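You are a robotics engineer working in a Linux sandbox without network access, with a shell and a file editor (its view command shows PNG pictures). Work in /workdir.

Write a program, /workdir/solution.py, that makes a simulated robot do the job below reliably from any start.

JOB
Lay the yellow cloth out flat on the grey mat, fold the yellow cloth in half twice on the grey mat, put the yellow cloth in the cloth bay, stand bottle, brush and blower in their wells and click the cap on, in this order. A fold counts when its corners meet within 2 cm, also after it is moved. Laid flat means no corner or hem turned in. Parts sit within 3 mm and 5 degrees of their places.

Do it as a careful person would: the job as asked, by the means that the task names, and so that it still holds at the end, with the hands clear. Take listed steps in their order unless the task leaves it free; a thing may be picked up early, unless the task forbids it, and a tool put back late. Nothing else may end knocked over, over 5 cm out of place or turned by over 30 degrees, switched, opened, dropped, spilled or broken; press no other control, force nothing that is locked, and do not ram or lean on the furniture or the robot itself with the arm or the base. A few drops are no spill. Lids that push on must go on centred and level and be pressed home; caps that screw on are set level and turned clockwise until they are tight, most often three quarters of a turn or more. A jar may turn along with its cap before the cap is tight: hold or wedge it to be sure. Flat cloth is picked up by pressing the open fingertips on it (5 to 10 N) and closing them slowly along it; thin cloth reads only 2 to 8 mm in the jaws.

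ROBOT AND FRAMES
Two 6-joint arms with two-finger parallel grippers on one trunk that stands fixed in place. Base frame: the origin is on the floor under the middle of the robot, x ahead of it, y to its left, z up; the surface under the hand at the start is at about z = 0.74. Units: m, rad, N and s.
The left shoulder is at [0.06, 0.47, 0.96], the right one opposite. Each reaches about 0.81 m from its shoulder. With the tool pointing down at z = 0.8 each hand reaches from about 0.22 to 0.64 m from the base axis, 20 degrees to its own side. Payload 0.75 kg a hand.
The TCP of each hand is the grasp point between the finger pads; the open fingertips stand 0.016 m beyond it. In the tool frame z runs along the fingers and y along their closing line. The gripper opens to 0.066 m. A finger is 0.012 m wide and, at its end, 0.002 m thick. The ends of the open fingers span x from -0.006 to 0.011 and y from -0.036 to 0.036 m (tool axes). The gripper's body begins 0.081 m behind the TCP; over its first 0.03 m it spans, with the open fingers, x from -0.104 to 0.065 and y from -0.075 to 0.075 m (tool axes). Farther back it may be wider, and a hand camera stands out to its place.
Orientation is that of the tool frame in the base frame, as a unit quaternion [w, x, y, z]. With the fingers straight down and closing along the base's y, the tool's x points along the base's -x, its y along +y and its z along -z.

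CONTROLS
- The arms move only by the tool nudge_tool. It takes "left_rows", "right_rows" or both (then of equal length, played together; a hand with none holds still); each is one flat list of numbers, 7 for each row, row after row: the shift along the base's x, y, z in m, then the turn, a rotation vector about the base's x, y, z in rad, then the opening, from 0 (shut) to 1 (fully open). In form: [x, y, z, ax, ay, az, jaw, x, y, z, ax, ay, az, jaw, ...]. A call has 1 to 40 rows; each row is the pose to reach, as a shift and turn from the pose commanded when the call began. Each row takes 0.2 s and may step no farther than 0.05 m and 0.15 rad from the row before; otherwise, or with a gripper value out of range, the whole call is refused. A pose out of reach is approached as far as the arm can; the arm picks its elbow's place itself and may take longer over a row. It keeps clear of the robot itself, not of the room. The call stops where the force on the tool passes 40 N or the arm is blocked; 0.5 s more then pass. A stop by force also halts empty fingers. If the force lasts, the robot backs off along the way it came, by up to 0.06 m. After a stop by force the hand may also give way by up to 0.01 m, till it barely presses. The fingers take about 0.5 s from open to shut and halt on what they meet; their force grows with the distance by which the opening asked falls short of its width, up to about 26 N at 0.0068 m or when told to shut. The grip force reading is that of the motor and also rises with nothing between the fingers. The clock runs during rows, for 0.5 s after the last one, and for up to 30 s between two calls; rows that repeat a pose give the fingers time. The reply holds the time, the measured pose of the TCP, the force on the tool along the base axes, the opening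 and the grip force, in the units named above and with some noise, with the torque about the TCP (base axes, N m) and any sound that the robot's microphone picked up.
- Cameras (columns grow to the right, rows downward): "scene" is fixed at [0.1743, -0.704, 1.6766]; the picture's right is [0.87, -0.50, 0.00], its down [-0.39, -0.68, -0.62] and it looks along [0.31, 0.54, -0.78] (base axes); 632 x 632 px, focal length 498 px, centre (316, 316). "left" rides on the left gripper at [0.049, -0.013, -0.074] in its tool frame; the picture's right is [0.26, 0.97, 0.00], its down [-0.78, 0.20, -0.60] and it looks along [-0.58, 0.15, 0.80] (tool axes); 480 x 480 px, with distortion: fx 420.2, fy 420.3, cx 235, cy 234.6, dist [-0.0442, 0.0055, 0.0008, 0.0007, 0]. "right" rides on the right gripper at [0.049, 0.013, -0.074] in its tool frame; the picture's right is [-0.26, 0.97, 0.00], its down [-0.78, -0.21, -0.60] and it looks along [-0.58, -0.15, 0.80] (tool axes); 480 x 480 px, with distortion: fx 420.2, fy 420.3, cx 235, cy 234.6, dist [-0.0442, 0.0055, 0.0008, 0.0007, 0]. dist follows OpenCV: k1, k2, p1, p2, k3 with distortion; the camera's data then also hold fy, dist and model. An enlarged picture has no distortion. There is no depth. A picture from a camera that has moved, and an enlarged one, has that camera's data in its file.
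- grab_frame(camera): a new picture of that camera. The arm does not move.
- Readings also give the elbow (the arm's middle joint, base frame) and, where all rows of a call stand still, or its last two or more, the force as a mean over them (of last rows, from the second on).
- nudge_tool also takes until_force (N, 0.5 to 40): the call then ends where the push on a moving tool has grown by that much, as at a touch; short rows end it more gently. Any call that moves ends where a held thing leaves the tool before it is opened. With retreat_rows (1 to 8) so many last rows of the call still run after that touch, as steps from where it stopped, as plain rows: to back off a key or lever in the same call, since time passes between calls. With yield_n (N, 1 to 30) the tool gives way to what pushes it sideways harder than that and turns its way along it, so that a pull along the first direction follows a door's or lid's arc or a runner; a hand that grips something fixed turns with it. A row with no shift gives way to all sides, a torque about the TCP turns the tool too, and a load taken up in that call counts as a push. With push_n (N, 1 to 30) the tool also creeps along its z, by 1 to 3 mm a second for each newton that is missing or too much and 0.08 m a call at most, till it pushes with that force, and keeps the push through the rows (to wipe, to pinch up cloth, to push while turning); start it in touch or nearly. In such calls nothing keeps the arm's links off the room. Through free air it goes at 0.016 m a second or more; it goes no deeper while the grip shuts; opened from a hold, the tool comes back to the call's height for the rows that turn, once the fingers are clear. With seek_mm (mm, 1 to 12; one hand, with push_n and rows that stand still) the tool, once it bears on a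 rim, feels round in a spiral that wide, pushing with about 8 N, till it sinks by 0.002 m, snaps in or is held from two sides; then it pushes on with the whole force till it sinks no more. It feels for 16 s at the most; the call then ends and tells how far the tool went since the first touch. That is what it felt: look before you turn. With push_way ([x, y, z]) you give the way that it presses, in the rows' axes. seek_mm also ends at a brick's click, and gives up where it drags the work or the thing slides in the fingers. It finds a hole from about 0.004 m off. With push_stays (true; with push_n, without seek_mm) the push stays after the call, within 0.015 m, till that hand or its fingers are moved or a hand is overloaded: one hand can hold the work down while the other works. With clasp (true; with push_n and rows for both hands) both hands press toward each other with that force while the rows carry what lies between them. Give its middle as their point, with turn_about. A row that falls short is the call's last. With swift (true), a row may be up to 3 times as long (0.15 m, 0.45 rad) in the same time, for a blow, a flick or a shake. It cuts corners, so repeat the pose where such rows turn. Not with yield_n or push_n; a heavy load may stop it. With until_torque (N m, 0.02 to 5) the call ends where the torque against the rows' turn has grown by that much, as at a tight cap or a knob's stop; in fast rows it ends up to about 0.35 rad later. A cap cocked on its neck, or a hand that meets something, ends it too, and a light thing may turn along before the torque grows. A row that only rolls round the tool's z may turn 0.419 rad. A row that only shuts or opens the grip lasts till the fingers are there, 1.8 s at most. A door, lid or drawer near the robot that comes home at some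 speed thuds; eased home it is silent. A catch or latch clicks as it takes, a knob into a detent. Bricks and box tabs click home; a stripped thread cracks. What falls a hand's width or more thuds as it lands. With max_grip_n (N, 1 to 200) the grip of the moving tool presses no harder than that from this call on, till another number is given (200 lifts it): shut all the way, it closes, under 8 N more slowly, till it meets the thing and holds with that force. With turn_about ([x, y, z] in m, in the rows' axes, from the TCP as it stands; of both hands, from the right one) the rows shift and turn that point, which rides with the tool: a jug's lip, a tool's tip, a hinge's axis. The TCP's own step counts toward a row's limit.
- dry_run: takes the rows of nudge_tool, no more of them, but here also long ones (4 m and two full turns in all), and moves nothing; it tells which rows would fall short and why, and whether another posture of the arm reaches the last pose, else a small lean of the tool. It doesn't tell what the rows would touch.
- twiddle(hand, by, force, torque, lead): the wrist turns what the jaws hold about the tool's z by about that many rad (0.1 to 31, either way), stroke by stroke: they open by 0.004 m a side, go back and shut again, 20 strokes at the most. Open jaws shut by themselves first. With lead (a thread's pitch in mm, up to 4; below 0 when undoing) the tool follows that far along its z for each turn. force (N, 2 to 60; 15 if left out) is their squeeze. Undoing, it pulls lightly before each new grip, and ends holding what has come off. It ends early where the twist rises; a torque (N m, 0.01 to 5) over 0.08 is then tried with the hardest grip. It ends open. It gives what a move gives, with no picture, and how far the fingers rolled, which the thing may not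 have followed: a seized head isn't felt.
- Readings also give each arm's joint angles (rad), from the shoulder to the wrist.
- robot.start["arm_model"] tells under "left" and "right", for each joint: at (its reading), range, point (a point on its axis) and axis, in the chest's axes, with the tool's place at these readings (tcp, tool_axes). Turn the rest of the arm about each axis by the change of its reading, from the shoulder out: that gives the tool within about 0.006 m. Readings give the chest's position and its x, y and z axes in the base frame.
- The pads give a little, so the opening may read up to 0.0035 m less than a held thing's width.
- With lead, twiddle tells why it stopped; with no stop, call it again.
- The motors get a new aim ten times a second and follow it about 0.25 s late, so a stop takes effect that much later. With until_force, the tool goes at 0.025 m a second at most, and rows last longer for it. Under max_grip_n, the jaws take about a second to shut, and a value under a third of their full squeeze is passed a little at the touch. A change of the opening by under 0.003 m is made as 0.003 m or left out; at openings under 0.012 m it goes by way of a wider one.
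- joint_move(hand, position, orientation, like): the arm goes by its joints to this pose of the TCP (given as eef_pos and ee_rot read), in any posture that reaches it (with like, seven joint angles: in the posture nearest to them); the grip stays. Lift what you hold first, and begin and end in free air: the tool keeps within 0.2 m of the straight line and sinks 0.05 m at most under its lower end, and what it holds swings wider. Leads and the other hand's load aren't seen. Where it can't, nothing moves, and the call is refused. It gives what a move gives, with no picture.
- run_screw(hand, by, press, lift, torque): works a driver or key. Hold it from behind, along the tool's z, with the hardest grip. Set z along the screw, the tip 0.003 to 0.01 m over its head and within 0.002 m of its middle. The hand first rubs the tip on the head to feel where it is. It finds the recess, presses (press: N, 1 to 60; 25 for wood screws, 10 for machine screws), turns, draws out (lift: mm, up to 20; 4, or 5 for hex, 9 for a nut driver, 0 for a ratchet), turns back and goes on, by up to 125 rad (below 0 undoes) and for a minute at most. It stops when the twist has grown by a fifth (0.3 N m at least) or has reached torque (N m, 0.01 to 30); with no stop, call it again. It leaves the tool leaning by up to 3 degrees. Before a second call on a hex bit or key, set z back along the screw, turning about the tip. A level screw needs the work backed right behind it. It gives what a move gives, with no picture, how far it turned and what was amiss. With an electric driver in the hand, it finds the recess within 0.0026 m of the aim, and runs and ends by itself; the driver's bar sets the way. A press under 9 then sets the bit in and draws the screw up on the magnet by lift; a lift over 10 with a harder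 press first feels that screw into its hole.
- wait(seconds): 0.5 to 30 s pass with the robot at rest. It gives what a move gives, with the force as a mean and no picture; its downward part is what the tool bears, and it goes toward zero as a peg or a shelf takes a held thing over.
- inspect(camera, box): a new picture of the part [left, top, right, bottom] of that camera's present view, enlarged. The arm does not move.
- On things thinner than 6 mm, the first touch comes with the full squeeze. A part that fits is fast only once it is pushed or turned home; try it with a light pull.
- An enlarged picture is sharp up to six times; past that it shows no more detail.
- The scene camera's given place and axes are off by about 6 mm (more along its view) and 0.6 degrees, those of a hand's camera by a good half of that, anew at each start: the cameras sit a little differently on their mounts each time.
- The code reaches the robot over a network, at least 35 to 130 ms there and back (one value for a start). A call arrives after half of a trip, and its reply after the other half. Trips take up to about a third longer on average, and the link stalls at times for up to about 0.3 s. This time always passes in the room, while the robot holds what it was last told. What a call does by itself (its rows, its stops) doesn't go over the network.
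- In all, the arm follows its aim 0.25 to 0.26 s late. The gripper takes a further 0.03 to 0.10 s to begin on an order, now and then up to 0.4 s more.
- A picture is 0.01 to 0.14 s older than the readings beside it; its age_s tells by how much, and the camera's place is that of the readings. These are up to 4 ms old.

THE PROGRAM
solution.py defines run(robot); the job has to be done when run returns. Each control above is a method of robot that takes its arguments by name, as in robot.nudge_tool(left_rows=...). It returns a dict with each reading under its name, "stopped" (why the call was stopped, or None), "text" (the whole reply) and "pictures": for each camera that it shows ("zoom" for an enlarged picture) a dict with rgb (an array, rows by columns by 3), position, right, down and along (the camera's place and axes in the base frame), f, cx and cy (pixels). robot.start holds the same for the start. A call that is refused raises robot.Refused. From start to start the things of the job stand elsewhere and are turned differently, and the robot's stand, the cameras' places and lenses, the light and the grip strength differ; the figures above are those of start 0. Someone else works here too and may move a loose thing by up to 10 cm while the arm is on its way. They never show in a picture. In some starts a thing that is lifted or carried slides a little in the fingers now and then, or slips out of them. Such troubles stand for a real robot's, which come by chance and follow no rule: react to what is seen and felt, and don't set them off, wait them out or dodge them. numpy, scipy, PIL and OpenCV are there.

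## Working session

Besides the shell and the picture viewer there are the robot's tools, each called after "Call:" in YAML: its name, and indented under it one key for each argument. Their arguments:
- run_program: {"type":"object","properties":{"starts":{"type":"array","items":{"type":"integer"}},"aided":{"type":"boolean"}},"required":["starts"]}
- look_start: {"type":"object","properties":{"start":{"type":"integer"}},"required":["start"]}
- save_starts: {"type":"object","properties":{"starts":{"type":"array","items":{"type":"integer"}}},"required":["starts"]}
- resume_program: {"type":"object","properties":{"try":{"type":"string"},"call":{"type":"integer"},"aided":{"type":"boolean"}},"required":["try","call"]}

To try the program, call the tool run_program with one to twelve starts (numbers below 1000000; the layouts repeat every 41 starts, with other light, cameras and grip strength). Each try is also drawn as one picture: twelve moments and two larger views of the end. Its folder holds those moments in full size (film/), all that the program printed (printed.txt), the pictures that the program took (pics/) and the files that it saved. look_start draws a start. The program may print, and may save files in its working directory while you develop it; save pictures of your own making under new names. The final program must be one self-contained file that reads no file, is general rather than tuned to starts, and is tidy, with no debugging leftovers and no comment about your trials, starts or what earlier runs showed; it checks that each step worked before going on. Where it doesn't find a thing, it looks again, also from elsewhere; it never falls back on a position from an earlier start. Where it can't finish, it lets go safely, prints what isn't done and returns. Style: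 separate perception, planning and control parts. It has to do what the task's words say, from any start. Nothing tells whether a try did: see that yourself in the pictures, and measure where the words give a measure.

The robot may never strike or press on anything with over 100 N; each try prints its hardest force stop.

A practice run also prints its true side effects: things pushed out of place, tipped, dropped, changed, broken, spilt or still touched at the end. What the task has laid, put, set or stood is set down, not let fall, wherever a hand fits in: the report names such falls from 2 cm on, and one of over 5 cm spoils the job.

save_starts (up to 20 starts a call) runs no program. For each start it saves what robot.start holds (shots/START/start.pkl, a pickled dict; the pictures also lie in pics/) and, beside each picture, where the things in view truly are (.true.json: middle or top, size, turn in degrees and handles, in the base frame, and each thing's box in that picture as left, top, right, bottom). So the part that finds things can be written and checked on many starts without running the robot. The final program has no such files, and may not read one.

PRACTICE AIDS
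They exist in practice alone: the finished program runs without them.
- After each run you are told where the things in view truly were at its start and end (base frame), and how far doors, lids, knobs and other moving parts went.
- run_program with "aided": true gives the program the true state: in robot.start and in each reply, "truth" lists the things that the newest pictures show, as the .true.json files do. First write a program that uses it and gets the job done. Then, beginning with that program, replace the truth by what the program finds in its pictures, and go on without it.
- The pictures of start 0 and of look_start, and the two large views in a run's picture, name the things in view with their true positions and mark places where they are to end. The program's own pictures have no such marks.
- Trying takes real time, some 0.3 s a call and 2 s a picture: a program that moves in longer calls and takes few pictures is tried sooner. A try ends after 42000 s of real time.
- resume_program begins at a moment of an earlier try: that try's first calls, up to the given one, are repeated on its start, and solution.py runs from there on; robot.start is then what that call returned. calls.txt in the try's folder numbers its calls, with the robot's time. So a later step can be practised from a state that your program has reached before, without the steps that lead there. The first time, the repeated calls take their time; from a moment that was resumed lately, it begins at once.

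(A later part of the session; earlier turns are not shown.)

Call:
run_program:
  starts: [0,1,2,4,8,15,16,22,24,26,28,35]
  aided: true

```text
start 0: the program ran to its end; ended at 277 s after 185 calls; force stops 0; side effects: none; picture: runs/045_start0/film.png
truly, at the start (base frame, m): yellow cloth middle [0.488, 0.143, 0.76], its own corners [[0.402, 0.215, 0.747], [0.42, 0.145, 0.741], [0.536, 0.032, 0.741], [0.519, 0.241, 0.741]], 21% lying open; cloth bay top [0.473, -0.47, 0.752], turned -90.0 degrees; screen cleaner bottle middle [0.336, -0.267, 0.756], turned 178.0 degrees; red vent brush middle [0.323, -0.398, 0.79], turned -38.0 degrees; black dust blower middle [0.329, -0.565, 0.798], turned -90.0 degrees; blue spray cap middle [0.304, -0.499, 0.762], turned 94.0 degrees; cleaning board middle [0.467, -0.47, 0.744], turned -90.0 degrees; blue cleaning case middle [0.502, -0.47, 0.762], turned -90.0 degrees
truly, at the end (base frame, m): yellow cloth middle [0.488, 0.143, 0.76], its own corners [[0.402, 0.215, 0.747], [0.42, 0.145, 0.741], [0.536, 0.032, 0.741], [0.519, 0.241, 0.741]], 21% lying open; grey mat top [0.485, -0.12, 0.74], turned -90.0 degrees; cloth bay top [0.472, -0.47, 0.752], turned -90.0 degrees; screen cleaner bottle middle [0.6, -0.408, 0.803], turned -81.0 degrees; red vent brush middle [0.601, -0.465, 0.794], turned -99.0 degrees; black dust blower middle [0.329, -0.575, 0.798], turned -86.0 degrees; blue spray cap middle [0.304, -0.499, 0.762], turned 94.0 degrees; cleaning board middle [0.467, -0.47, 0.744], turned -90.0 degrees; blue cleaning case middle [0.501, -0.47, 0.762], turned -90.0 degrees; white lead plug middle [0.596, -0.643, 0.752], turned 0.0 degrees; grey lead plug middle [0.583, -0.703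, 0.752], turned -2.0 degrees; blue lead plug middle [0.553, -0.758, 0.752], turned -4.0 degrees; white lead middle [0.69, -0.643, 0.751]; grey lead middle [0.69, -0.703, 0.751]; lead board middle [0.69, -0.698, 0.744], turned -90.0 degrees; blue lead middle [0.69, -0.758, 0.75]
None 14:55:55
[123] sits bottle True true [-1.0, 0.0, -0.2] 0 err [0.1, -0.1, -0.1] tilt 0 seen 0.5
[158] sits brush True true [0.0, 1.0, 0.0] 0 err [0.6, -0.5, -1.4] tilt 0 seen 0.8
seating the blower: the grip missed the blower
seating the blower: the grip missed the blower
seating the blower: the grip missed the blower
seating the blower: the grip missed the blower
seating the blower: the grip missed the blower
seating the blower: the grip missed the blower
seating the blower: the grip missed the blower
seating the blower: the grip missed the blower
[277] ERR [('job.py', 5), ('o_parts.py', 233)] Failed('the blower is not in its place')
real 680

start 1: the program ran to its end; ended at 315 s after 192 calls; force stops 0; side effects: none; picture: runs/045_start1/film.png
truly, at the start (base frame, m): yellow cloth middle [0.542, 0.27, 0.762], its own corners [[0.436, 0.292, 0.75], [0.502, 0.207, 0.741], [0.625, 0.208, 0.741], [0.519, 0.377, 0.741]], 21% lying open; cloth bay top [0.473, -0.47, 0.752], turned -90.0 degrees; screen cleaner bottle middle [0.375, -0.262, 0.756], turned 179.0 degrees; red vent brush middle [0.309, -0.464, 0.79], turned 61.0 degrees; black dust blower middle [0.337, -0.68, 0.758], turned -179.0 degrees; blue spray cap middle [0.321, -0.54, 0.762], turned -52.0 degrees; blue cleaning case middle [0.502, -0.47, 0.762], turned -90.0 degrees; cleaning board middle [0.467, -0.47, 0.744], turned -90.0 degrees; white lead plug middle [0.596, -0.643, 0.752],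 turned 0.0 degrees; leaflet middle [0.801, -0.159, 0.873], turned -98.0 degrees
truly, at the end (base frame, m): yellow cloth middle [0.542, 0.27, 0.762], its own corners [[0.436, 0.292, 0.75], [0.502, 0.207, 0.741], [0.625, 0.208, 0.741], [0.519, 0.377, 0.741]], 21% lying open; grey mat top [0.485, -0.12, 0.74], turned -90.0 degrees; cloth bay top [0.474, -0.47, 0.752], turned -90.0 degrees; screen cleaner bottle middle [0.602, -0.407, 0.803], turned -67.0 degrees; red vent brush middle [0.602, -0.465, 0.794], turned 21.0 degrees; black dust blower middle [0.39, -0.669, 0.79], turned -3.0 degrees; blue spray cap middle [0.321, -0.54, 0.762], turned -52.0 degrees; blue lead plug middle [0.553, -0.758, 0.752], turned -4.0 degrees; grey lead plug middle [0.583, -0.703, 0.752], turned -2.0 degrees; white lead plug middle [0.596, -0.643, 0.752], turned 0.0 degrees; cleaning board middle [0.467, -0.47, 0.744], turned -90.0 degrees; blue cleaning case middle [0.503, -0.469, 0.762], turned -90.0 degrees; white lead middle [0.69, -0.643, 0.751]; grey lead middle [0.69, -0.703, 0.751]; lead board middle [0.69, -0.698, 0.744], turned -90.0 degrees; blue lead middle [0.69, -0.758, 0.75]
None 14:55:51
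[74] searched blower err [-0.1, 1.1, 0.3] tilt 93 seen 90.8
[104] sits bottle True true [-1.0, -1.0, -0.2] 0 err [0.2, 0.0, 0.3] tilt 0 seen 0.5
[133] sits brush True true [1.0, 1.0, 0.0] 0 err [-0.6, 0.0, -1.7] tilt 0 seen 1.1
seating the blower: the blower has slipped
seating the blower: the blower has slipped
seating the blower: the grip missed the blower
seating the blower: the blower has slipped
seating the blower: the grip missed the blower
seating the blower: the grip missed the blower
seating the blower: the blower has slipped
seating the blower: the blower has slipped
[315] ERR [('job.py', 5), ('o_parts.py', 233)] Failed('the blower is not in its place')
real 780

start 2: the program ran to its end; ended at 315 s after 203 calls; force stops 0; side effects: none; picture: runs/045_start2/film.png
truly, at the start (base frame, m): yellow cloth middle [0.498, 0.123, 0.76], its own corners [[0.409, 0.2, 0.75], [0.433, 0.126, 0.741], [0.521, 0.012, 0.742], [0.519, 0.205, 0.752]], 24% lying open; cloth bay top [0.473, -0.47, 0.752], turned -90.0 degrees; screen cleaner bottle middle [0.323, -0.343, 0.799], turned 158.0 degrees; red vent brush middle [0.329, -0.498, 0.79], turned -90.0 degrees; black dust blower middle [0.329, -0.565, 0.798], turned -90.0 degrees; blue spray cap middle [0.329, -0.44, 0.762], turned -90.0 degrees; cleaning board middle [0.467, -0.47, 0.744], turned -90.0 degrees; blue cleaning case middle [0.502, -0.47, 0.762], turned -90.0 degrees; white lead plug middle [0.596, -0.643, 0.752], turned 0.0 degrees
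truly, at the end (base frame, m): yellow cloth middle [0.498, 0.123, 0.76], its own corners [[0.409, 0.2, 0.75], [0.433, 0.126, 0.741], [0.521, 0.012, 0.742], [0.519, 0.205, 0.752]], 24% lying open; grey mat top [0.485, -0.12, 0.74], turned -90.0 degrees; cloth bay top [0.472, -0.47, 0.752], turned -90.0 degrees; screen cleaner bottle middle [0.599, -0.406, 0.803], turned 129.0 degrees; red vent brush middle [0.601, -0.465, 0.794], turned -77.0 degrees; black dust blower middle [0.338, -0.645, 0.79], turned 169.0 degrees; blue spray cap middle [0.329, -0.44, 0.762], turned -90.0 degrees; cleaning board middle [0.467, -0.47, 0.744], turned -90.0 degrees; blue lead plug middle [0.553, -0.758, 0.752], turned -4.0 degrees; grey lead plug middle [0.583, -0.703, 0.752], turned -2.0 degrees; white lead plug middle [0.596, -0.643, 0.752], turned 0.0 degrees; blue cleaning case middle [0.501, -0.47, 0.762], turned -90.0 degrees; leaflet middle [0.814, -0.009, 0.873], turned -95.0 degrees; white lead middle [0.69, -0.643, 0.751]; grey lead middle [0.69, -0.703, 0.751]; lead board middle [0.69, -0.698, 0.744], turned -90.0 degrees
None 14:55:50
[94] sits bottle True true [-2.0, 2.0, -0.2] 0 err [0.9, -0.5, -0.2] tilt 0 seen 0.8
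[131] sits brush True true [-0.0, 1.0, 0.0] 0 err [0.3, -0.3, -1.1] tilt 0 seen 0.5
seating the blower: the blower has slipped
seating the blower: the blower has slipped
seating the blower: the grip missed the blower
seating the blower: the blower has slipped
seating the blower: the grip missed the blower
seating the blower: the blower has slipped
seating the blower: the blower has slipped
seating the blower: the blower has slipped
[315] ERR [('job.py', 5), ('o_parts.py', 233)] Failed('the blower is not in its place')
real 814

start 4: the program ran to its end; ended at 281 s after 181 calls; force stops 0; side effects: none; picture: runs/045_start4/film.png
truly, at the start (base frame, m): yellow cloth middle [0.505, 0.271, 0.76], its own corners [[0.425, 0.334, 0.746], [0.443, 0.252, 0.741], [0.537, 0.158, 0.741], [0.524, 0.376, 0.741]], 20% lying open; grey mat top [0.485, -0.12, 0.74], turned -90.0 degrees; cloth bay top [0.473, -0.47, 0.752], turned -90.0 degrees; screen cleaner bottle middle [0.306, -0.376, 0.799], turned 46.0 degrees; red vent brush middle [0.329, -0.498, 0.79], turned -90.0 degrees; black dust blower middle [0.329, -0.565, 0.798], turned -90.0 degrees; blue spray cap middle [0.27, -0.447, 0.752], turned -90.0 degrees; cleaning board middle [0.467, -0.47, 0.744], turned -90.0 degrees; blue cleaning case middle [0.502, -0.47, 0.762], turned -90.0 degrees
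truly, at the end (base frame, m): yellow cloth middle [0.505, 0.271, 0.76], its own corners [[0.425, 0.334, 0.746], [0.443, 0.252, 0.741], [0.537, 0.158, 0.741], [0.524, 0.376, 0.741]], 20% lying open; grey mat top [0.485, -0.12, 0.74], turned -90.0 degrees; screen cleaner bottle middle [0.601, -0.406, 0.803], turned 31.0 degrees; red vent brush middle [0.6, -0.465, 0.794], turned -94.0 degrees; black dust blower middle [0.33, -0.56, 0.798], turned -85.0 degrees; blue spray cap middle [0.27, -0.447, 0.752], turned -90.0 degrees; cleaning board middle [0.467, -0.47, 0.744], turned -90.0 degrees; blue cleaning case middle [0.501, -0.469, 0.762], turned -91.0 degrees; white lead plug middle [0.596, -0.643, 0.752], turned 0.0 degrees; grey lead plug middle [0.584, -0.703, 0.752], turned -2.0 degrees; blue lead plug middle [0.554, -0.758, 0.752], turned -4.0 degrees; white lead middle [0.69, -0.643, 0.751]; grey lead middle [0.69, -0.703, 0.751]; lead board middle [0.69, -0.698, 0.744], turned -90.0 degrees; leaflet middle [0.837, -0.166, 0.873], turned -78.0 degrees; blue lead middle [0.69, -0.758, 0.75]
None 14:55:24
[125] sits bottle True true [3.0, 2.0, -0.2] 0 err [-2.4, -0.3, 0.9] tilt 0 seen 0.4
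[163] sits brush True true [-1.0, 1.0, 0.0] 0 err [1.3, -0.3, -1.8] tilt 0 seen 0.5
seating the blower: the grip missed the blower
seating the blower: the grip missed the blower
seating the blower: the grip missed the blower
seating the blower: the grip missed the blower
seating the blower: the grip missed the blower
seating the blower: the grip missed the blower
seating the blower: the grip missed the blower
seating the blower: the grip missed the blower
[281] ERR [('job.py', 5), ('o_parts.py', 233)] Failed('the blower is not in its place')
real 733

start 8: the program ran to its end; ended at 319 s after 204 calls; force stops 0; side effects: none; picture: runs/045_start8/film.png
truly, at the start (base frame, m): yellow cloth middle [0.563, 0.185, 0.759], its own corners [[0.476, 0.257, 0.749], [0.483, 0.171, 0.742], [0.614, 0.102, 0.741], [0.568, 0.3, 0.741]], 26% lying open; grey mat top [0.485, -0.12, 0.74], turned -90.0 degrees; cloth bay top [0.473, -0.47, 0.752], turned -90.0 degrees; screen cleaner bottle middle [0.305, -0.344, 0.799], turned 175.0 degrees; red vent brush middle [0.422, -0.644, 0.75], turned 2.0 degrees; black dust blower middle [0.331, -0.578, 0.798], turned -141.0 degrees; blue spray cap middle [0.334, -0.479, 0.762], turned 136.0 degrees; cleaning board middle [0.467, -0.47, 0.744], turned -90.0 degrees; blue cleaning case middle [0.502, -0.47, 0.762], turned -90.0 degrees
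truly, at the end (base frame, m): yellow cloth middle [0.563, 0.185, 0.759], its own corners [[0.476, 0.257, 0.749], [0.483, 0.171, 0.742], [0.614, 0.102, 0.741], [0.568, 0.3, 0.741]], 26% lying open; grey mat top [0.485, -0.12, 0.74], turned -90.0 degrees; screen cleaner bottle middle [0.6, -0.409, 0.803], turned -170.0 degrees; red vent brush middle [0.602, -0.465, 0.794], turned -134.0 degrees; black dust blower middle [0.339, -0.646, 0.79], turned 136.0 degrees; blue spray cap middle [0.334, -0.479, 0.762], turned 136.0 degrees; cleaning board middle [0.467, -0.47, 0.744], turned -90.0 degrees; blue lead plug middle [0.553, -0.758, 0.752], turned -4.0 degrees; grey lead plug middle [0.583, -0.703, 0.752], turned -2.0 degrees; white lead plug middle [0.596, -0.643, 0.752], turned 0.0 degrees; blue cleaning case middle [0.502, -0.47, 0.762], turned -90.0 degrees; white lead middle [0.69, -0.643, 0.751]; grey lead middle [0.69, -0.703, 0.751]; lead board middle [0.69, -0.698, 0.744], turned -90.0 degrees; blue lead middle [0.69, -0.758, 0.75]
None 14:55:51
[97] sits bottle True true [-1.0, -1.0, -0.2] 0 err [-0.3, -0.1, -0.1] tilt 0 seen 0.8
[152] sits brush True true [1.0, 1.0, 0.0] 0 err [-0.0, -0.1, -1.2] tilt 0 seen 1.0
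seating the blower: the blower has slipped
seating the blower: the blower has slipped
seating the blower: the grip missed the blower
seating the blower: the grip missed the blower
seating the blower: the blower has slipped
seating the blower: the blower has slipped
seating the blower: the blower has slipped
seating the blower: the grip missed the blower
[319] ERR [('job.py', 5), ('o_parts.py', 233)] Failed('the blower is not in its place')
real 812

start 15: the program ran to its end; ended at 303 s after 195 calls; force stops 0; side effects: none; picture: runs/045_start15/film.png
truly, at the start (base frame, m): yellow cloth middle [0.459, 0.2, 0.763], its own corners [[0.373, 0.247, 0.742], [0.411, 0.175, 0.741], [0.524, 0.122, 0.752], [0.452, 0.313, 0.741]], 20% lying open; grey mat top [0.485, -0.12, 0.74], turned -90.0 degrees; cloth bay top [0.473, -0.47, 0.752], turned -90.0 degrees; screen cleaner bottle middle [0.308, -0.585, 0.799], turned 115.0 degrees; red vent brush middle [0.463, -0.297, 0.75], turned 164.0 degrees; black dust blower middle [0.327, -0.503, 0.798], turned -37.0 degrees; blue spray cap middle [0.365, -0.625, 0.752], turned 176.0 degrees; cleaning board middle [0.467, -0.47, 0.744], turned -90.0 degrees; blue cleaning case middle [0.502, -0.47, 0.762], turned -90.0 degrees; leaflet middle [0.745, -0.088, 0.873], turned -84.0 degrees
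truly, at the end (base frame, m): yellow cloth middle [0.459, 0.2, 0.763], its own corners [[0.373, 0.247, 0.742], [0.411, 0.175, 0.741], [0.524, 0.122, 0.752], [0.452, 0.313, 0.741]], 20% lying open; grey mat top [0.485, -0.12, 0.74], turned -90.0 degrees; cloth bay top [0.472, -0.47, 0.752], turned -90.0 degrees; screen cleaner bottle middle [0.599, -0.408, 0.803], turned 129.0 degrees; red vent brush middle [0.601, -0.466, 0.794], turned -9.0 degrees; black dust blower middle [0.326, -0.457, 0.798], turned -64.0 degrees; blue spray cap middle [0.365, -0.625, 0.752], turned 176.0 degrees; cleaning board middle [0.467, -0.47, 0.744], turned -90.0 degrees; blue cleaning case middle [0.501, -0.47, 0.762], turned -90.0 degrees; white lead plug middle [0.596, -0.643, 0.752], turned 0.0 degrees; grey lead plug middle [0.583, -0.703, 0.752], turned -2.0 degrees; blue lead plug middle [0.553, -0.758, 0.752], turned -4.0 degrees; white lead middle [0.69, -0.643, 0.751]
None 14:55:24
[111] sits bottle True true [-1.0, 1.0, -0.2] 0 err [-0.2, -0.7, -0.1] tilt 0 seen 1.0
[143] sits brush False true [-1.0, -1.0, 0.0] 0 err [0.9, 0.1, -2.3] tilt 0 seen 0.8
[172] sits brush True true [0.0, -0.0, 0.0] 0 err [0.9, 0.2, -1.9] tilt 0 seen 0.8
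seating the blower: the blower has slipped
seating the blower: the grip missed the blower
seating the blower: the grip missed the blower
seating the blower: the grip missed the blower
seating the blower: the grip missed the blower
seating the blower: the grip missed the blower
seating the blower: the grip missed the blower
seating the blower: the grip missed the blower
[303] ERR [('job.py', 5), ('o_parts.py', 233)] Failed('the blower is not in its place')
real 784

start 16: the program ran to its end; ended at 327 s after 211 calls; force stops 0; side effects: none; picture: runs/045_start16/film.png
truly, at the start (base frame, m): yellow cloth middle [0.41, 0.174, 0.76], its own corners [[0.318, 0.222, 0.747], [0.342, 0.174, 0.741], [0.465, 0.068, 0.743], [0.413, 0.272, 0.741]], 21% lying open; grey mat top [0.435, -0.17, 0.74], turned -90.0 degrees; cloth bay top [0.423, -0.52, 0.752], turned -90.0 degrees; screen cleaner bottle middle [0.279, -0.425, 0.799], turned -90.0 degrees; red vent brush middle [0.383, -0.38, 0.782], turned -71.0 degrees; black dust blower middle [0.276, -0.584, 0.798], turned 170.0 degrees; blue spray cap middle [0.279, -0.49, 0.762], turned -90.0 degrees; cleaning board middle [0.417, -0.52, 0.744], turned -90.0 degrees; blue cleaning case middle [0.452, -0.52, 0.762], turned -90.0 degrees; leaflet middle [0.74, -0.3, 0.873], turned -99.0 degrees
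truly, at the end (base frame, m): yellow cloth middle [0.41, 0.174, 0.76], its own corners [[0.318, 0.222, 0.747], [0.342, 0.174, 0.741], [0.465, 0.068, 0.743], [0.413, 0.272, 0.741]], 21% lying open; grey mat top [0.435, -0.17, 0.74], turned -90.0 degrees; cloth bay top [0.423, -0.52, 0.752], turned -90.0 degrees; screen cleaner bottle middle [0.55, -0.457, 0.803], turned -90.0 degrees; red vent brush middle [0.551, -0.515, 0.794], turned -103.0 degrees; black dust blower middle [0.312, -0.697, 0.79], turned 155.0 degrees; blue spray cap middle [0.279, -0.49, 0.762], turned -90.0 degrees; cleaning board middle [0.417, -0.52, 0.744], turned -90.0 degrees; blue lead plug middle [0.503, -0.808, 0.752], turned -4.0 degrees; grey lead plug middle [0.533, -0.753, 0.752], turned -2.0 degrees; white lead plug middle [0.546, -0.693, 0.752], turned 0.0 degrees; blue cleaning case middle [0.452, -0.52, 0.762], turned -90.0 degrees; white lead middle [0.64, -0.693, 0.751]; grey lead middle [0.64, -0.753, 0.751]; lead board middle [0.64, -0.748, 0.744], turned -90.0 degrees; blue lead middle [0.64, -0.808, 0.75]
None 14:55:51
[120] sits bottle True true [-1.0, 1.0, -0.2] 0 err [0.4, -0.2, -0.2] tilt 0 seen 0.9
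[147] sits brush True true [0.0, 1.0, 0.0] 0 err [0.5, -0.3, -2.1] tilt 0 seen 0.7
seating the blower: the grip missed the blower
seating the blower: the blower has slipped
seating the blower: the blower has slipped
seating the blower: the blower has slipped
seating the blower: the blower has slipped
seating the blower: the blower has slipped
seating the blower: the grip missed the blower
seating the blower: the blower has slipped
[327] ERR [('job.py', 5), ('o_parts.py', 233)] Failed('the blower is not in its place')
real 836

start 22: the program ran to its end; ended at 556 s after 319 calls; force stops 0; side effects: none; picture: runs/045_start22/film.png
truly, at the start (base frame, m): yellow cloth middle [0.448, 0.125, 0.761], its own corners [[0.377, 0.207, 0.746], [0.378, 0.127, 0.741], [0.451, -0.001, 0.742], [0.471, 0.217, 0.741]], 21% lying open; grey mat top [0.485, -0.17, 0.74], turned -90.0 degrees; cloth bay top [0.473, -0.52, 0.752], turned -90.0 degrees; screen cleaner bottle middle [0.323, -0.393, 0.799], turned 81.0 degrees; red vent brush middle [0.337, -0.538, 0.79], turned -139.0 degrees; black dust blower middle [0.307, -0.469, 0.798], turned 10.0 degrees; blue spray cap middle [0.379, -0.373, 0.752], turned 179.0 degrees; cleaning board middle [0.467, -0.52, 0.744], turned -90.0 degrees; blue cleaning case middle [0.502, -0.52, 0.762], turned -90.0 degrees
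truly, at the end (base frame, m): yellow cloth middle [0.448, 0.125, 0.761], its own corners [[0.377, 0.207, 0.746], [0.378, 0.127, 0.741], [0.451, -0.001, 0.742], [0.471, 0.217, 0.741]], 21% lying open; grey mat top [0.485, -0.17, 0.74], turned -90.0 degrees; cloth bay top [0.473, -0.52, 0.752], turned -90.0 degrees; screen cleaner bottle middle [0.601, -0.459, 0.803], turned 168.0 degrees; red vent brush middle [0.602, -0.516, 0.794], turned -169.0 degrees; black dust blower middle [0.316, -0.721, 0.79], turned 14.0 degrees; blue spray cap middle [0.391, -0.693, 0.754], turned -89.0 degrees; blue lead plug middle [0.553, -0.808, 0.752], turned -4.0 degrees; cleaning board middle [0.467, -0.52, 0.744], turned -90.0 degrees; grey lead plug middle [0.583, -0.753, 0.752], turned -2.0 degrees; white lead plug middle [0.596, -0.693, 0.752], turned 0.0 degrees; blue cleaning case middle [0.502, -0.52, 0.762], turned -90.0 degrees; leaflet middle [0.771, -0.091, 0.873], turned -110.0 degrees; grey lead middle [0.69, -0.753, 0.751]; white lead middle [0.69, -0.693, 0.751]; lead board middle [0.69, -0.748, 0.744], turned -90.0 degrees
None 14:55:24
clearing the way: the blower has slipped
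[193] sits bottle False true [98.0, 0.3, -47.3] 90
seating the bottle: the bottle has slipped
[230] searched bottle err [1.4, -0.2, -0.6] tilt 90 seen 90.5
[320] sits bottle True true [-0.0, -1.0, -0.2] 0 err [-0.3, 0.5, 0.4] tilt 0 seen 0.5
[350] sits brush True true [1.0, -0.0, 0.0] 0 err [-0.2, -0.1, -1.3] tilt 0 seen 0.8
seating the blower: the blower has slipped
seating the blower: the blower has slipped
seating the blower: the blower has slipped
seating the blower: the blower has slipped
seating the blower: the blower has slipped
seating the blower: the blower has slipped
seating the blower: the blower has slipped
seating the blower: the grip missed the blower
[556] ERR [('job.py', 5), ('o_parts.py', 233)] Failed('the blower is not in its place')
real 1514

start 24: the program ran to its end; ended at 256 s after 165 calls; force stops 0; side effects: none; picture: runs/045_start24/film.png
truly, at the start (base frame, m): yellow cloth middle [0.468, 0.249, 0.759], its own corners [[0.349, 0.257, 0.747], [0.408, 0.193, 0.746], [0.59, 0.211, 0.745], [0.441, 0.353, 0.741]], 22% lying open; grey mat top [0.485, -0.07, 0.74], turned -90.0 degrees; cloth bay top [0.473, -0.42, 0.752], turned -90.0 degrees; screen cleaner bottle middle [0.3, -0.445, 0.799], turned 164.0 degrees; red vent brush middle [0.346, -0.46, 0.79], turned 88.0 degrees; black dust blower middle [0.326, -0.544, 0.798], turned 5.0 degrees; blue spray cap middle [0.339, -0.339, 0.762], turned 138.0 degrees; cleaning board middle [0.467, -0.42, 0.744], turned -90.0 degrees; blue cleaning case middle [0.502, -0.42, 0.762], turned -90.0 degrees
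truly, at the end (base frame, m): yellow cloth middle [0.468, 0.249, 0.759], its own corners [[0.349, 0.257, 0.747], [0.408, 0.193, 0.746], [0.59, 0.211, 0.745], [0.441, 0.353, 0.741]], 22% lying open; grey mat top [0.485, -0.07, 0.74], turned -90.0 degrees; cloth bay top [0.473, -0.42, 0.752], turned -90.0 degrees; screen cleaner bottle middle [0.601, -0.359, 0.803], turned 155.0 degrees; red vent brush middle [0.6, -0.417, 0.794], turned 132.0 degrees; black dust blower middle [0.328, -0.501, 0.798], turned -116.0 degrees; cleaning board middle [0.467, -0.42, 0.744], turned -90.0 degrees; blue cleaning case middle [0.502, -0.42, 0.762], turned -90.0 degrees; white lead plug middle [0.596, -0.593, 0.752], turned 0.0 degrees; grey lead plug middle [0.583, -0.653, 0.752], turned -2.0 degrees; blue lead plug middle [0.553, -0.708, 0.752], turned -4.0 degrees; white lead middle [0.69, -0.593, 0.751]; grey lead middle [0.69, -0.653, 0.751]; lead board middle [0.69, -0.648, 0.744], turned -90.0 degrees; blue lead middle [0.69, -0.708, 0.75]; leaflet middle [0.752, -0.044, 0.873], turned -88.0 degrees
None 14:55:22
[71] sits bottle True true [0.0, -1.0, -0.2] 0 err [-0.2, -0.2, 0.2] tilt 0 seen 0.4
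[101] sits brush True true [-1.0, -1.0, 0.0] 0 err [0.9, 0.2, -2.0] tilt 0 seen 0.4
seating the blower: the blower has slipped
seating the blower: the blower has slipped
seating the blower: the grip missed the blower
seating the blower: the grip missed the blower
seating the blower: the grip missed the blower
seating the blower: the blower has slipped
seating the blower: the grip missed the blower
seating the blower: the grip missed the blower
[256] ERR [('job.py', 5), ('o_parts.py', 233)] Failed('the blower is not in its place')
real 661

start 26: the program ran to its end; ended at 138 s after 94 calls; force stops 0; side effects: none; picture: runs/045_start26/film.png
truly, at the start (base frame, m): yellow cloth middle [0.468, 0.117, 0.759], its own corners [[0.357, 0.141, 0.749], [0.41, 0.073, 0.745], [0.556, 0.084, 0.741], [0.442, 0.226, 0.753]], 23% lying open; grey mat top [0.435, -0.17, 0.74], turned -90.0 degrees; cloth bay top [0.423, -0.52, 0.752], turned -90.0 degrees; screen cleaner bottle middle [0.279, -0.425, 0.799], turned -90.0 degrees; red vent brush middle [0.269, -0.596, 0.79], turned 127.0 degrees; black dust blower middle [0.246, -0.72, 0.758], turned 7.0 degrees; blue spray cap middle [0.279, -0.49, 0.762], turned -90.0 degrees; cleaning board middle [0.417, -0.52, 0.744], turned -90.0 degrees; blue cleaning case middle [0.452, -0.52, 0.762], turned -90.0 degrees; white lead plug middle [0.546, -0.693, 0.752], turned 0.0 degrees
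truly, at the end (base frame, m): yellow cloth middle [0.468, 0.117, 0.759], its own corners [[0.357, 0.141, 0.749], [0.41, 0.073, 0.745], [0.556, 0.084, 0.741], [0.442, 0.226, 0.753]], 23% lying open; grey mat top [0.435, -0.17, 0.74], turned -90.0 degrees; cloth bay top [0.423, -0.52, 0.752], turned -90.0 degrees; screen cleaner bottle middle [0.55, -0.457, 0.803], turned -88.0 degrees; red vent brush middle [0.552, -0.515, 0.794], turned 112.0 degrees; black dust blower middle [0.246, -0.72, 0.758], turned 7.0 degrees; cleaning board middle [0.417, -0.52, 0.744], turned -90.0 degrees; blue lead plug middle [0.503, -0.808, 0.752], turned -4.0 degrees; grey lead plug middle [0.533, -0.753, 0.752], turned -2.0 degrees; white lead plug middle [0.546, -0.693, 0.752], turned 0.0 degrees; blue cleaning case middle [0.452, -0.52, 0.762], turned -90.0 degrees; white lead middle [0.64, -0.693, 0.751]; grey lead middle [0.64, -0.753, 0.751]; lead board middle [0.64, -0.748, 0.744], turned -90.0 degrees; blue lead middle [0.64, -0.808, 0.75]
None 14:55:21
[95] sits bottle True true [-1.0, 1.0, -0.2] 0 err [0.3, 0.1, 0.2] tilt 0 seen 0.9
[122] sits brush True true [1.0, 1.0, 0.0] 0 err [0.4, -0.3, -1.7] tilt 0 seen 1.2
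seating the blower: the blower is out of reach
seating the blower: the blower is out of reach
seating the blower: the blower is out of reach
seating the blower: the blower is out of reach
seating the blower: the blower is out of reach
seating the blower: the blower is out of reach
seating the blower: the blower is out of reach
seating the blower: the blower is out of reach
[138] ERR [('job.py', 5), ('o_parts.py', 233)] Failed('the blower is not in its place')
real 379

start 28: the program ran to its end; ended at 254 s after 176 calls; force stops 0; side effects: none; picture: runs/045_start28/film.png
truly, at the start (base frame, m): yellow cloth middle [0.524, 0.204, 0.76], its own corners [[0.423, 0.261, 0.751], [0.447, 0.187, 0.741], [0.6, 0.089, 0.741], [0.554, 0.315, 0.741]], 26% lying open; grey mat top [0.435, -0.07, 0.74], turned -90.0 degrees; cloth bay top [0.423, -0.42, 0.752], turned -90.0 degrees; screen cleaner bottle middle [0.287, -0.295, 0.799], turned 27.0 degrees; red vent brush middle [0.279, -0.448, 0.79], turned -90.0 degrees; black dust blower middle [0.279, -0.515, 0.798], turned -90.0 degrees; blue spray cap middle [0.225, -0.373, 0.752], turned 81.0 degrees; cleaning board middle [0.417, -0.42, 0.744], turned -90.0 degrees; blue cleaning case middle [0.452, -0.42, 0.762], turned -90.0 degrees
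truly, at the end (base frame, m): yellow cloth middle [0.524, 0.204, 0.76], its own corners [[0.423, 0.261, 0.751], [0.447, 0.187, 0.741], [0.6, 0.089, 0.741], [0.554, 0.315, 0.741]], 26% lying open; grey mat top [0.435, -0.07, 0.74], turned -90.0 degrees; cloth bay top [0.423, -0.42, 0.752], turned -90.0 degrees; screen cleaner bottle middle [0.551, -0.358, 0.803], turned -18.0 degrees; red vent brush middle [0.55, -0.416, 0.794], turned -88.0 degrees; black dust blower middle [0.277, -0.522, 0.798], turned -80.0 degrees; blue spray cap middle [0.225, -0.373, 0.752], turned 81.0 degrees; cleaning board middle [0.417, -0.42, 0.744], turned -90.0 degrees; blue cleaning case middle [0.452, -0.42, 0.762], turned -90.0 degrees; leaflet middle [0.748, 0.051, 0.873], turned -83.0 degrees; white lead plug middle [0.546, -0.593, 0.752], turned 0.0 degrees; grey lead plug middle [0.533, -0.653, 0.752], turned -2.0 degrees; blue lead plug middle [0.503, -0.708, 0.752], turned -4.0 degrees; white lead middle [0.64, -0.593, 0.751]; grey lead middle [0.64, -0.653, 0.751]; lead board middle [0.64, -0.648, 0.744], turned -90.0 degrees
None 14:55:52
[103] sits bottle True true [1.0, 0.0, -0.2] 0 err [-0.7, 0.3, 0.3] tilt 0 seen 0.1
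[139] sits brush True true [-1.0, -0.0, 0.0] 0 err [1.2, 0.2, -2.2] tilt 0 seen 0.5
seating the blower: the grip missed the blower
seating the blower: the grip missed the blower
seating the blower: the grip missed the blower
seating the blower: the grip missed the blower
seating the blower: the grip missed the blower
seating the blower: the grip missed the blower
seating the blower: the grip missed the blower
seating the blower: the grip missed the blower
[254] ERR [('job.py', 5), ('o_parts.py', 233)] Failed('the blower is not in its place')
real 631

start 35: the program ran to its end; ended at 269 s after 180 calls; force stops 0; side effects: none; picture: runs/045_start35/film.png
truly, at the start (base frame, m): yellow cloth middle [0.518, 0.118, 0.761], its own corners [[0.43, 0.19, 0.748], [0.449, 0.102, 0.744], [0.562, 0.016, 0.741], [0.541, 0.206, 0.751]], 21% lying open; grey mat top [0.485, -0.12, 0.74], turned -90.0 degrees; cloth bay top [0.473, -0.47, 0.752], turned -90.0 degrees; screen cleaner bottle middle [0.329, -0.375, 0.799], turned -90.0 degrees; red vent brush middle [0.309, -0.598, 0.79], turned -137.0 degrees; black dust blower middle [0.379, -0.669, 0.758], turned -8.0 degrees; blue spray cap middle [0.302, -0.556, 0.762], turned -97.0 degrees; cleaning board middle [0.467, -0.47, 0.744], turned -90.0 degrees; blue cleaning case middle [0.502, -0.47, 0.762], turned -90.0 degrees
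truly, at the end (base frame, m): yellow cloth middle [0.518, 0.118, 0.761], its own corners [[0.43, 0.19, 0.748], [0.449, 0.102, 0.744], [0.562, 0.016, 0.741], [0.541, 0.206, 0.751]], 21% lying open; grey mat top [0.485, -0.12, 0.74], turned -90.0 degrees; cloth bay top [0.47, -0.472, 0.752], turned -90.0 degrees; screen cleaner bottle middle [0.598, -0.409, 0.803], turned -90.0 degrees; red vent brush middle [0.598, -0.467, 0.794], turned -136.0 degrees; black dust blower middle [0.339, -0.643, 0.79], turned -146.0 degrees; blue spray cap middle [0.302, -0.556, 0.762], turned -97.0 degrees; cleaning board middle [0.467, -0.47, 0.744], turned -90.0 degrees; blue lead plug middle [0.553, -0.758, 0.752], turned -4.0 degrees; grey lead plug middle [0.583, -0.703, 0.752], turned -2.0 degrees; white lead plug middle [0.596, -0.643, 0.752], turned 0.0 degrees; blue cleaning case middle [0.499, -0.472, 0.762], turned -90.0 degrees; white lead middle [0.69, -0.643, 0.751]; grey lead middle [0.69, -0.703, 0.751]; lead board middle [0.69, -0.698, 0.744], turned -90.0 degrees; blue lead middle [0.69, -0.758, 0.75]
None 14:55:24
[95] sits bottle True true [1.0, 1.0, -0.2] 0 err [-0.4, -0.6, 0.4] tilt 0 seen 0.2
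[131] sits brush True true [-3.0, -1.0, 0.0] 0 err [2.2, -0.0, -2.0] tilt 0 seen 0.5
seating the blower: the blower has slipped
seating the blower: the blower has slipped
seating the blower: the grip missed the blower
seating the blower: the grip missed the blower
seating the blower: the grip missed the blower
seating the blower: the grip missed the blower
seating the blower: the grip missed the blower
seating the blower: the grip missed the blower
[270] ERR [('job.py', 5), ('o_parts.py', 233)] Failed('the blower is not in its place')
real 704
```

```bash
cd /workdir/runs; grep -h "found in" 045_*/log.txt | cut -c1-330; echo; sed -n 3,40p 045_start22/log.txt | cut -c1-170; grep -h SOUND 045_*/log.txt | cut -c1-100| awk '{$1="";$2=""; print}' | sort | uniq -c
```

```text
[19 32] found in 3.5 ('blower', ('err', [-0.3, 0.7, 0.1], 'tilt', 0, 'seen', (0.2)), (0.66)) ('bottle', ('err', [0.8, 0.9, -0.6], 'tilt', 90, 'seen', (90.6)), (0.7)) ('brush', ('err', [0.2, 0.3, -0.1], 'tilt', 0, 'seen', (0.5)), (0.63)) ('cap', ('err', [-0.4, 0.1, -0.2], 'tilt', 0, 'seen', (0.3)), (0.78))
[19 33] found in 3.0 ('bottle', ('err', [0.4, -0.1, -0.5], 'tilt', 90, 'seen', (90.6)), (0.71)) ('brush', ('err', [-0.1, -0.4, -0.3], 'tilt', 0, 'seen', (0.1)), (0.49)) ('cap', ('err', [0.3, -0.3, -0.1], 'tilt', 0, 'seen', (0.2)), (0.81))
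[19 33] found in 3.7 ('blower', ('err', [0.4, 0.1, 0.3], 'tilt', 0, 'seen', (0.0)), (0.73)) ('bottle', ('err', [0.5, -0.0, 0.2], 'tilt', 0, 'seen', (0.3)), (0.72)) ('brush', ('err', [-0.7, -1.9, -0.5], 'tilt', 88, 'seen', (90.0)), (0.75)) ('cap', ('err', [0.2, -1.0, -0.4], 'tilt', 89, 'seen', (90.2)), (0.74))
[19 33] found in 3.4 ('blower', ('err', [0.2, 0.1, -0.4], 'tilt', 0, 'seen', (0.2)), (0.7)) ('bottle', ('err', [-0.0, -0.4, 0.3], 'tilt', 0, 'seen', (0.2)), (0.7)) ('brush', ('err', [-0.1, -0.5, -0.8], 'tilt', 0, 'seen', (0.4)), (0.64)) ('cap', ('err', [0.2, -0.3, -0.3], 'tilt', 0, 'seen', (0.2)), (0.81))
[20 32] found in 3.4 ('blower', ('err', [-0.3, 0.7, 0.1], 'tilt', 0, 'seen', (0.2)), (0.7)) ('bottle', ('err', [0.2, 0.0, 0.5], 'tilt', 0, 'seen', (0.2)), (0.69)) ('brush', ('err', [0.2, 0.3, -0.1], 'tilt', 0, 'seen', (0.4)), (0.6)) ('cap', ('err', [0.5, 0.2, -0.2], 'tilt', 0, 'seen', (0.3)), (0.83))
[20 34] found in 4.0 ('blower', ('err', [0.2, -0.4, -0.0], 'tilt', 0, 'seen', (0.2)), (0.7)) ('bottle', ('err', [-0.1, -0.7, 0.4], 'tilt', 0, 'seen', (0.3)), (0.68)) ('brush', ('err', [0.3, -0.3, -0.4], 'tilt', 0, 'seen', (0.5)), (0.61)) ('cap', ('err', [0.6, -0.6, -0.7], 'tilt', 89, 'seen', (90.6)), (0.8))
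[19 32] found in 3.2 ('blower', ('err', [-0.5, 0.9, 0.4], 'tilt', 0, 'seen', (0.2)), (0.72)) ('bottle', ('err', [-0.2, 0.4, 0.3], 'tilt', 0, 'seen', (0.2)), (0.68)) ('brush', ('err', [-0.1, 0.7, 0.2], 'tilt', 0, 'seen', (0.4)), (0.56)) ('cap', ('err', [0.1, 0.3, -0.0], 'tilt', 0, 'seen', (0.2)), (0.81))
[19 33] found in 2.7 ('blower', ('err', [-0.0, 1.4, 0.0], 'tilt', 93, 'seen', (91.4)), (0.63)) ('bottle', ('err', [-0.4, -0.0, 0.2], 'tilt', 0, 'seen', (0.2)), (0.7)) ('brush', ('err', [0.2, -0.1, -0.3], 'tilt', 0, 'seen', (0.4)), (0.59)) ('cap', ('err', [0.2, 0.0, -0.3], 'tilt', 0, 'seen', (0.2)), (0.83))
[20 34] found in 3.4 ('blower', ('err', [-0.5, 0.3, 0.1], 'tilt', 0, 'seen', (0.2)), (0.73)) ('bottle', ('err', [0.1, 0.1, 0.4], 'tilt', 0, 'seen', (0.2)), (0.71)) ('brush', ('err', [-0.2, -0.1, 0.1], 'tilt', 0, 'seen', (0.4)), (0.55)) ('cap', ('err', [0.3, -0.2, 0.3], 'tilt', 90, 'seen', (90.2)), (0.79))
[19 32] found in 3.0 ('blower', ('err', [0.3, 1.1, 0.5], 'tilt', 93, 'seen', (90.8)), (0.63)) ('bottle', ('err', [-0.2, -0.3, 0.1], 'tilt', 0, 'seen', (0.2)), (0.69)) ('brush', ('err', [0.1, 0.3, 0.1], 'tilt', 0, 'seen', (0.4)), (0.63)) ('cap', ('err', [-0.1, 0.0, -0.0], 'tilt', 0, 'seen', (0.2)), (0.8))
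[20 34] found in 3.5 ('blower', ('err', [-0.4, 1.0, 0.0], 'tilt', 0, 'seen', (0.5)), (0.48)) ('bottle', ('err', [0.2, 0.3, -0.0], 'tilt', 0, 'seen', (0.2)), (0.77)) ('brush', ('err', [0.1, 0.5, -0.1], 'tilt', 0, 'seen', (0.4)), (0.58)) ('cap', ('err', [0.6, 0.5, 0.2], 'tilt', 90, 'seen', (90.0)), (0.65))
[20 32] found in 3.6 ('blower', ('err', [-0.3, 0.5, 0.1], 'tilt', 0, 'seen', (0.2)), (0.69)) ('bottle', ('err', [0.2, -0.2, 0.5], 'tilt', 0, 'seen', (0.3)), (0.72)) ('brush', ('err', [-0.2, 0.4, -1.1], 'tilt', 88, 'seen', (90.6)), (0.63)) ('cap', ('err', [-0.2, 0.4, 0.5], 'tilt', 0, 'seen', (0.1)), (0.83))

[22 46] examined bottle [-150, 126] err [-0.4, -0.7, 0.3] tilt 0 seen 0.2
[29 57] picked bottle pitch 0.0 opening 0.03 12.0 held [2, 0, 49]
[31 61] in hand [1.3, 0.3, 60.1] err [1.4, -0.7, -4.1] tilt 0 seen 0.8
[36 69] let go bottle [-144, -105, 747]
[38 71] examined blower [-166, 51] err [-0.3, -0.4, -0.1] tilt 0 seen 0.1
[46 83] picked blower pitch 0.0 opening 0.03 7.9 held [4, 0, 46]
[48 88] look_in_hand raised Failed('the blower has slipped')
[53 97] let go blower [-159, -199, 740]
[57 108] examined cap [-94, 147] err [0.4, -0.1, -0.1] tilt 89 seen 89.9
[64 125] picked cap pitch 0.8 opening 0.0228 8.8 held [14, 0, 18]
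[66 134] in hand [17.1, -1.0, 21.0] err [-4.5, -1.5, -3.2] tilt 1 seen 11.3
[71 141] let go cap [-84, -173, 740]
[71 141] cleared
[73 147] examined bottle [-145, -104] err [-0.9, -0.2, 0.5] tilt 0 seen 0.2
[80 158] picked bottle pitch 0.0 opening 0.0302 12.4 held [4, 0, 50]
[82 161] in hand [2.2, 0.7, 53.2] err [1.2, -0.8, -3.1] tilt 1 seen 0.3
[89 169] in hand [-0.2, -0.1, 55.6] err [2.4, -1.1, -5.3] tilt 3 seen 2.2
[96 176] in hand [0.6, 0.5, 55.8] err [1.4, -0.9, -5.3] tilt 1 seen 0.1
[101 186] STOP stopped in row 2 (right hand): it sank and bears again, or is held from two sides; the commanded pose is now the measured one
[104 191] let go bottle [136, 59, 757]
[106 193] sits bottle False true [98.0, 0.3, -47.3] 90
[108 196] examined bottle [226, 63] err [0.4, 0.3, -0.2] tilt 90 seen 90.6
[115 208] STOP stopped in row 6 (right hand): the held thing left the tool; the commanded pose is now the measured one
[115 208] picked bottle pitch 2.1 opening 0.012 0.0 held [43, 0, -18]
[117 212] look_in_hand raised Failed('the bottle has slipped')
[124 230] searched bottle err [1.4, -0.2, -0.6] tilt 90 seen 90.5
[126 234] examined bottle [230, 78] err [0.3, -0.5, 0.0] tilt 90 seen 90.7
[134 246] picked bottle pitch 2.1 opening 0.0305 13.0 held [41, 0, -19]
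[136 250] in hand [33.3, 1.1, -2.9] err [-0.5, 14.5, -6.1] tilt 88 seen 87.1
[141 258] let go bottle [-8, -278, 756]
[143 263] examined bottle [-7, -241] err [-0.2, -0.2, -0.1] tilt 90 seen 90.0
[150 276] picked bottle pitch 0.8 opening 0.0302 11.6 held [-25, 0, 29]
[152 282] in hand [-27.4, 0.8, 30.4] err [-0.1, -0.8, -0.7] tilt 1 seen 1.4
[157 290] let go bottle [-142, -106, 748]
[159 293] examined bottle [-143, -105] err [-0.6, -0.0, 0.4] tilt 0 seen 0.2
[166 303] picked bottle pitch 0.0 opening 0.03 12.7 held [5, 0, 50]
[168 307] in hand [3.3, 0.9, 54.5] err [1.4, 0.1, -3.0] tilt 1 seen 0.7
[176 318] let go bottle [128, 61, 747]
```

```bash
cd /workdir/runs; grep -h "picked" 045_*/log.txt | awk '{print $4,$6,$8,$9}' | sort | uniq -c | head -70 | paste - - - ; grep max_grip 045_start0/trace.txt | tail -4 | cut -c1-200; grep -h "in hand" 045_*/log.txt | cut -c1-120 | head -50 | paste - -
```

```text
      1 blower 0.0 0.029 8.2	      1 blower 0.0 0.029 8.4	      1 blower 0.0 0.0299 7.9
      1 blower 0.0 0.0299 8.0	      1 blower 0.0 0.03 7.9	      1 blower 0.0 0.03 8.1
      1 blower 0.0 0.0302 7.5	      1 blower 0.0 0.0302 7.6	      1 blower 0.0 0.0302 8.5
      1 blower 0.0 0.0303 7.1	      1 blower 0.0 0.0303 8.6	      1 blower 0.0 0.0303 9.3
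      1 blower 0.0 0.0304 7.9	      1 blower 0.0 0.0305 8.6	      1 blower 0.0 0.0305 9.1
      1 blower 0.0 0.0306 7.4	      1 blower 0.0 0.0307 7.8	      1 blower 0.0 0.0308 7.8
      1 blower 0.0 0.0308 7.9	      3 blower 0.0 0.0308 8.4	      2 blower 0.0 0.0312 8.2
      1 blower 0.0 0.0312 8.4	      1 blower 0.0 0.0312 8.5	      1 blower 0.0 0.0312 8.9
      1 blower 0.0 0.0315 8.0	      2 blower 0.0 0.0315 8.1	      1 blower 0.0 0.0316 8.4
      1 blower 0.0 0.0316 8.5	      2 blower 0.0 0.0316 8.6	      1 blower 0.8 0.0307 8.6
      1 blower 0.95 0.0306 7.8	      1 bottle 0.0 0.03 11.7	      1 bottle 0.0 0.03 12.0
      1 bottle 0.0 0.03 12.1	      1 bottle 0.0 0.03 12.7	      1 bottle 0.0 0.0301 12.0
      1 bottle 0.0 0.0301 13.0	      1 bottle 0.0 0.0301 15.0	      1 bottle 0.0 0.0302 12.3
      1 bottle 0.0 0.0302 12.4	      1 bottle 0.0 0.0302 12.9	      1 bottle 0.0 0.0304 11.4
      1 bottle 0.0 0.0304 11.9	      1 bottle 0.0 0.0304 12.5	      1 bottle 0.0 0.0304 12.9
      1 bottle 0.0 0.0304 13.0	      1 bottle 0.0 0.0304 14.4	      1 bottle 0.0 0.0306 12.7
      1 bottle 0.0 0.0306 13.0	      1 bottle 0.0 0.0306 13.2	      1 bottle 0.0 0.0306 13.5
      1 bottle 0.0 0.0307 12.3	      1 bottle 0.8 0.0302 11.6	      1 bottle 0.8 0.0303 12.5
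      1 bottle 0.8 0.0304 12.1	      1 bottle 2.1 0.012 0.0	      1 bottle 2.1 0.0305 13.0
      1 brush 0.0 0.0174 12.3	      1 brush 0.0 0.0175 11.5	      1 brush 0.0 0.0175 11.8
      1 brush 0.0 0.0175 12.0	      1 brush 0.0 0.0175 12.5	      1 brush 0.0 0.0177 12.1
      1 brush 0.0 0.0177 12.5	      1 brush 0.0 0.0178 12.3	      1 brush 0.0 0.0178 13.6
      1 brush 0.0 0.0179 11.5	      1 brush 0.0 0.0179 12.7	      1 brush 0.0 0.0179 13.7
      1 brush 0.0 0.0179 13.9		
172 258.2 {'right_rows': 1, 'max_grip_n': 10} ('l', [333, 76, 947], [0, 0, 0], 0.066) ('r', [331, -576, 794], [-2, 1, 1], 0.032) 
173 259.4 {'right_rows': 2, 'max_grip_n': 200} ('l', [333, 76, 947], [-1, 0, 0], 0.066) ('r', [332, -576, 794], [1, -1, -5], 0.0554) 
183 272.7 {'right_rows': 1, 'max_grip_n': 10} ('l', [333, 76, 947], [0, 0, 0], 0.066) ('r', [334, -579, 792], [-5, 1, 3], 0.0337) 
184 274.7 {'right_rows': 2, 'max_grip_n': 200} ('l', [333, 76, 947], [0, 1, 0], 0.066) ('r', [334, -579, 792], [-3, 1, 0], 0.0558) 
[30 65] in hand [-25.6, -1.1, 29.8] err [0.1, -0.1, -1.0] tilt 1 seen 0.9	[46 86] in hand [4.2, -1.4, 45.6] err [-0.0, 0.3, -0.8] tilt 0 seen 1.2
[62 110] in hand [4.2, -1.7, 54.9] err [1.8, 0.2, -3.9] tilt 0 seen 0.8	[83 139] in hand [5.5, -1.0, 45.7] err [0.2, -0.1, -1.0] tilt 1 seen 0.4
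[90 146] in hand [4.3, -1.3, 44.2] err [0.6, -0.4, 0.0] tilt 0 seen 0.7	[30 64] in hand [-29.4, 0.7, 32.5] err [0.7, 0.2, -1.7] tilt 1 seen 0.8
[48 91] in hand [2.3, 0.5, 54.4] err [1.6, -0.7, -4.1] tilt 1 seen 0.7	[69 120] in hand [3.4, 0.9, 45.3] err [0.5, -0.1, -1.6] tilt 0 seen 0.4
[31 66] in hand [-22.5, 0.7, 32.4] err [-1.0, -0.1, -2.3] tilt 2 seen 2.9	[47 90] in hand [5.7, -0.5, 53.9] err [1.0, -0.9, -3.8] tilt 1 seen 1.5
[54 97] in hand [5.6, -0.6, 54.1] err [1.3, -0.9, -3.7] tilt 0 seen 0.6	[76 128] in hand [1.9, 0.9, 49.4] err [0.6, -0.3, -1.6] tilt 0 seen 0.5
[97 158] in hand [4.6, -0.4, 46.4] err [0.9, 0.2, -1.3] tilt 1 seen 0.3	[30 59] in hand [5.5, -1.0, 51.1] err [0.5, -0.7, -0.7] tilt 1 seen 0.8
[46 83] in hand [4.0, -0.3, 46.9] err [0.1, 0.9, -1.7] tilt 2 seen 1.6	[61 107] in hand [3.8, -0.3, 51.7] err [0.3, -0.5, -2.4] tilt 1 seen 0.3
[82 135] in hand [3.6, -0.3, 43.6] err [-0.1, 0.4, -1.5] tilt 1 seen 1.3	[31 59] in hand [3.4, 0.1, 53.4] err [0.7, -0.9, -4.1] tilt 1 seen 0.4
[46 82] in hand [3.4, 0.5, 53.1] err [0.9, -1.2, -3.2] tilt 1 seen 1.1	[68 112] in hand [3.9, 0.9, 46.7] err [-0.1, 0.5, -0.8] tilt 1 seen 0.5
[75 119] in hand [3.2, 0.1, 46.6] err [0.1, -0.1, -1.2] tilt 1 seen 0.8	[31 61] in hand [1.3, 0.3, 60.1] err [1.4, -0.7, -4.1] tilt 0 seen 0.8
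[66 134] in hand [17.1, -1.0, 21.0] err [-4.5, -1.5, -3.2] tilt 1 seen 11.3	[82 161] in hand [2.2, 0.7, 53.2] err [1.2, -0.8, -3.1] tilt 1 seen 0.3
[89 169] in hand [-0.2, -0.1, 55.6] err [2.4, -1.1, -5.3] tilt 3 seen 2.2	[96 176] in hand [0.6, 0.5, 55.8] err [1.4, -0.9, -5.3] tilt 1 seen 0.1
[136 250] in hand [33.3, 1.1, -2.9] err [-0.5, 14.5, -6.1] tilt 88 seen 87.1	[152 282] in hand [-27.4, 0.8, 30.4] err [-0.1, -0.8, -0.7] tilt 1 seen 1.4
[168 307] in hand [3.3, 0.9, 54.5] err [1.4, 0.1, -3.0] tilt 1 seen 0.7	[189 337] in hand [9.1, 0.1, 46.2] err [0.1, 0.1, -0.2] tilt 1 seen 0.9
[29 59] in hand [1.9, -1.9, 80.3] err [2.6, -1.2, -6.3] tilt 1 seen 0.9	[51 88] in hand [4.9, -0.6, 45.7] err [0.1, 0.4, -1.2] tilt 1 seen 0.3
[31 59] in hand [1.7, -0.7, 53.2] err [0.9, -0.8, -3.3] tilt 1 seen 0.5	[48 83] in hand [0.0, -0.9, 49.9] err [0.4, -0.5, -2.3] tilt 1 seen 0.6
[68 110] in hand [2.3, 0.4, 45.8] err [0.7, 0.6, -2.0] tilt 1 seen 0.6	[31 61] in hand [1.8, -1.9, 53.6] err [0.9, -0.9, -3.4] tilt 1 seen 0.2
[47 83] in hand [1.7, -2.6, 52.6] err [1.2, -1.4, -2.6] tilt 1 seen 0.7	[54 90] in hand [2.6, -1.4, 50.6] err [0.4, -0.9, -1.7] tilt 2 seen 1.9
[75 120] in hand [3.6, 0.4, 46.3] err [-0.3, -0.1, -1.1] tilt 1 seen 0.6	[82 127] in hand [3.3, -0.2, 46.3] err [-0.1, 0.4, -1.1] tilt 1 seen 0.6
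[29 55] in hand [3.5, -0.8, 50.1] err [-0.3, -0.1, -0.6] tilt 1 seen 1.0	[45 77] in hand [4.5, -1.3, 50.9] err [0.5, -0.1, -0.7] tilt 1 seen 1.0
[52 84] in hand [4.8, 0.1, 51.3] err [0.4, 0.3, -2.3] tilt 3 seen 2.7	[72 111] in hand [3.5, -0.0, 46.4] err [0.3, 0.4, -1.5] tilt 1 seen 0.2
[79 118] in hand [2.6, 0.4, 44.9] err [0.4, -0.3, -1.1] tilt 1 seen 0.4	[31 59] in hand [2.5, 0.1, 53.5] err [1.1, 0.3, -3.4] tilt 0 seen 0.2
[46 80] in hand [2.4, 0.6, 49.6] err [-0.1, -0.3, -1.3] tilt 1 seen 1.0	[53 87] in hand [2.7, 0.6, 49.3] err [0.3, -0.5, -0.7] tilt 0 seen 0.4
[60 94] in hand [2.5, 0.2, 49.9] err [-0.4, -0.6, -1.5] tilt 0 seen 0.0	[81 142] in hand [2.6, 0.6, 45.9] err [-0.0, -0.1, -1.6] tilt 2 seen 1.0
```

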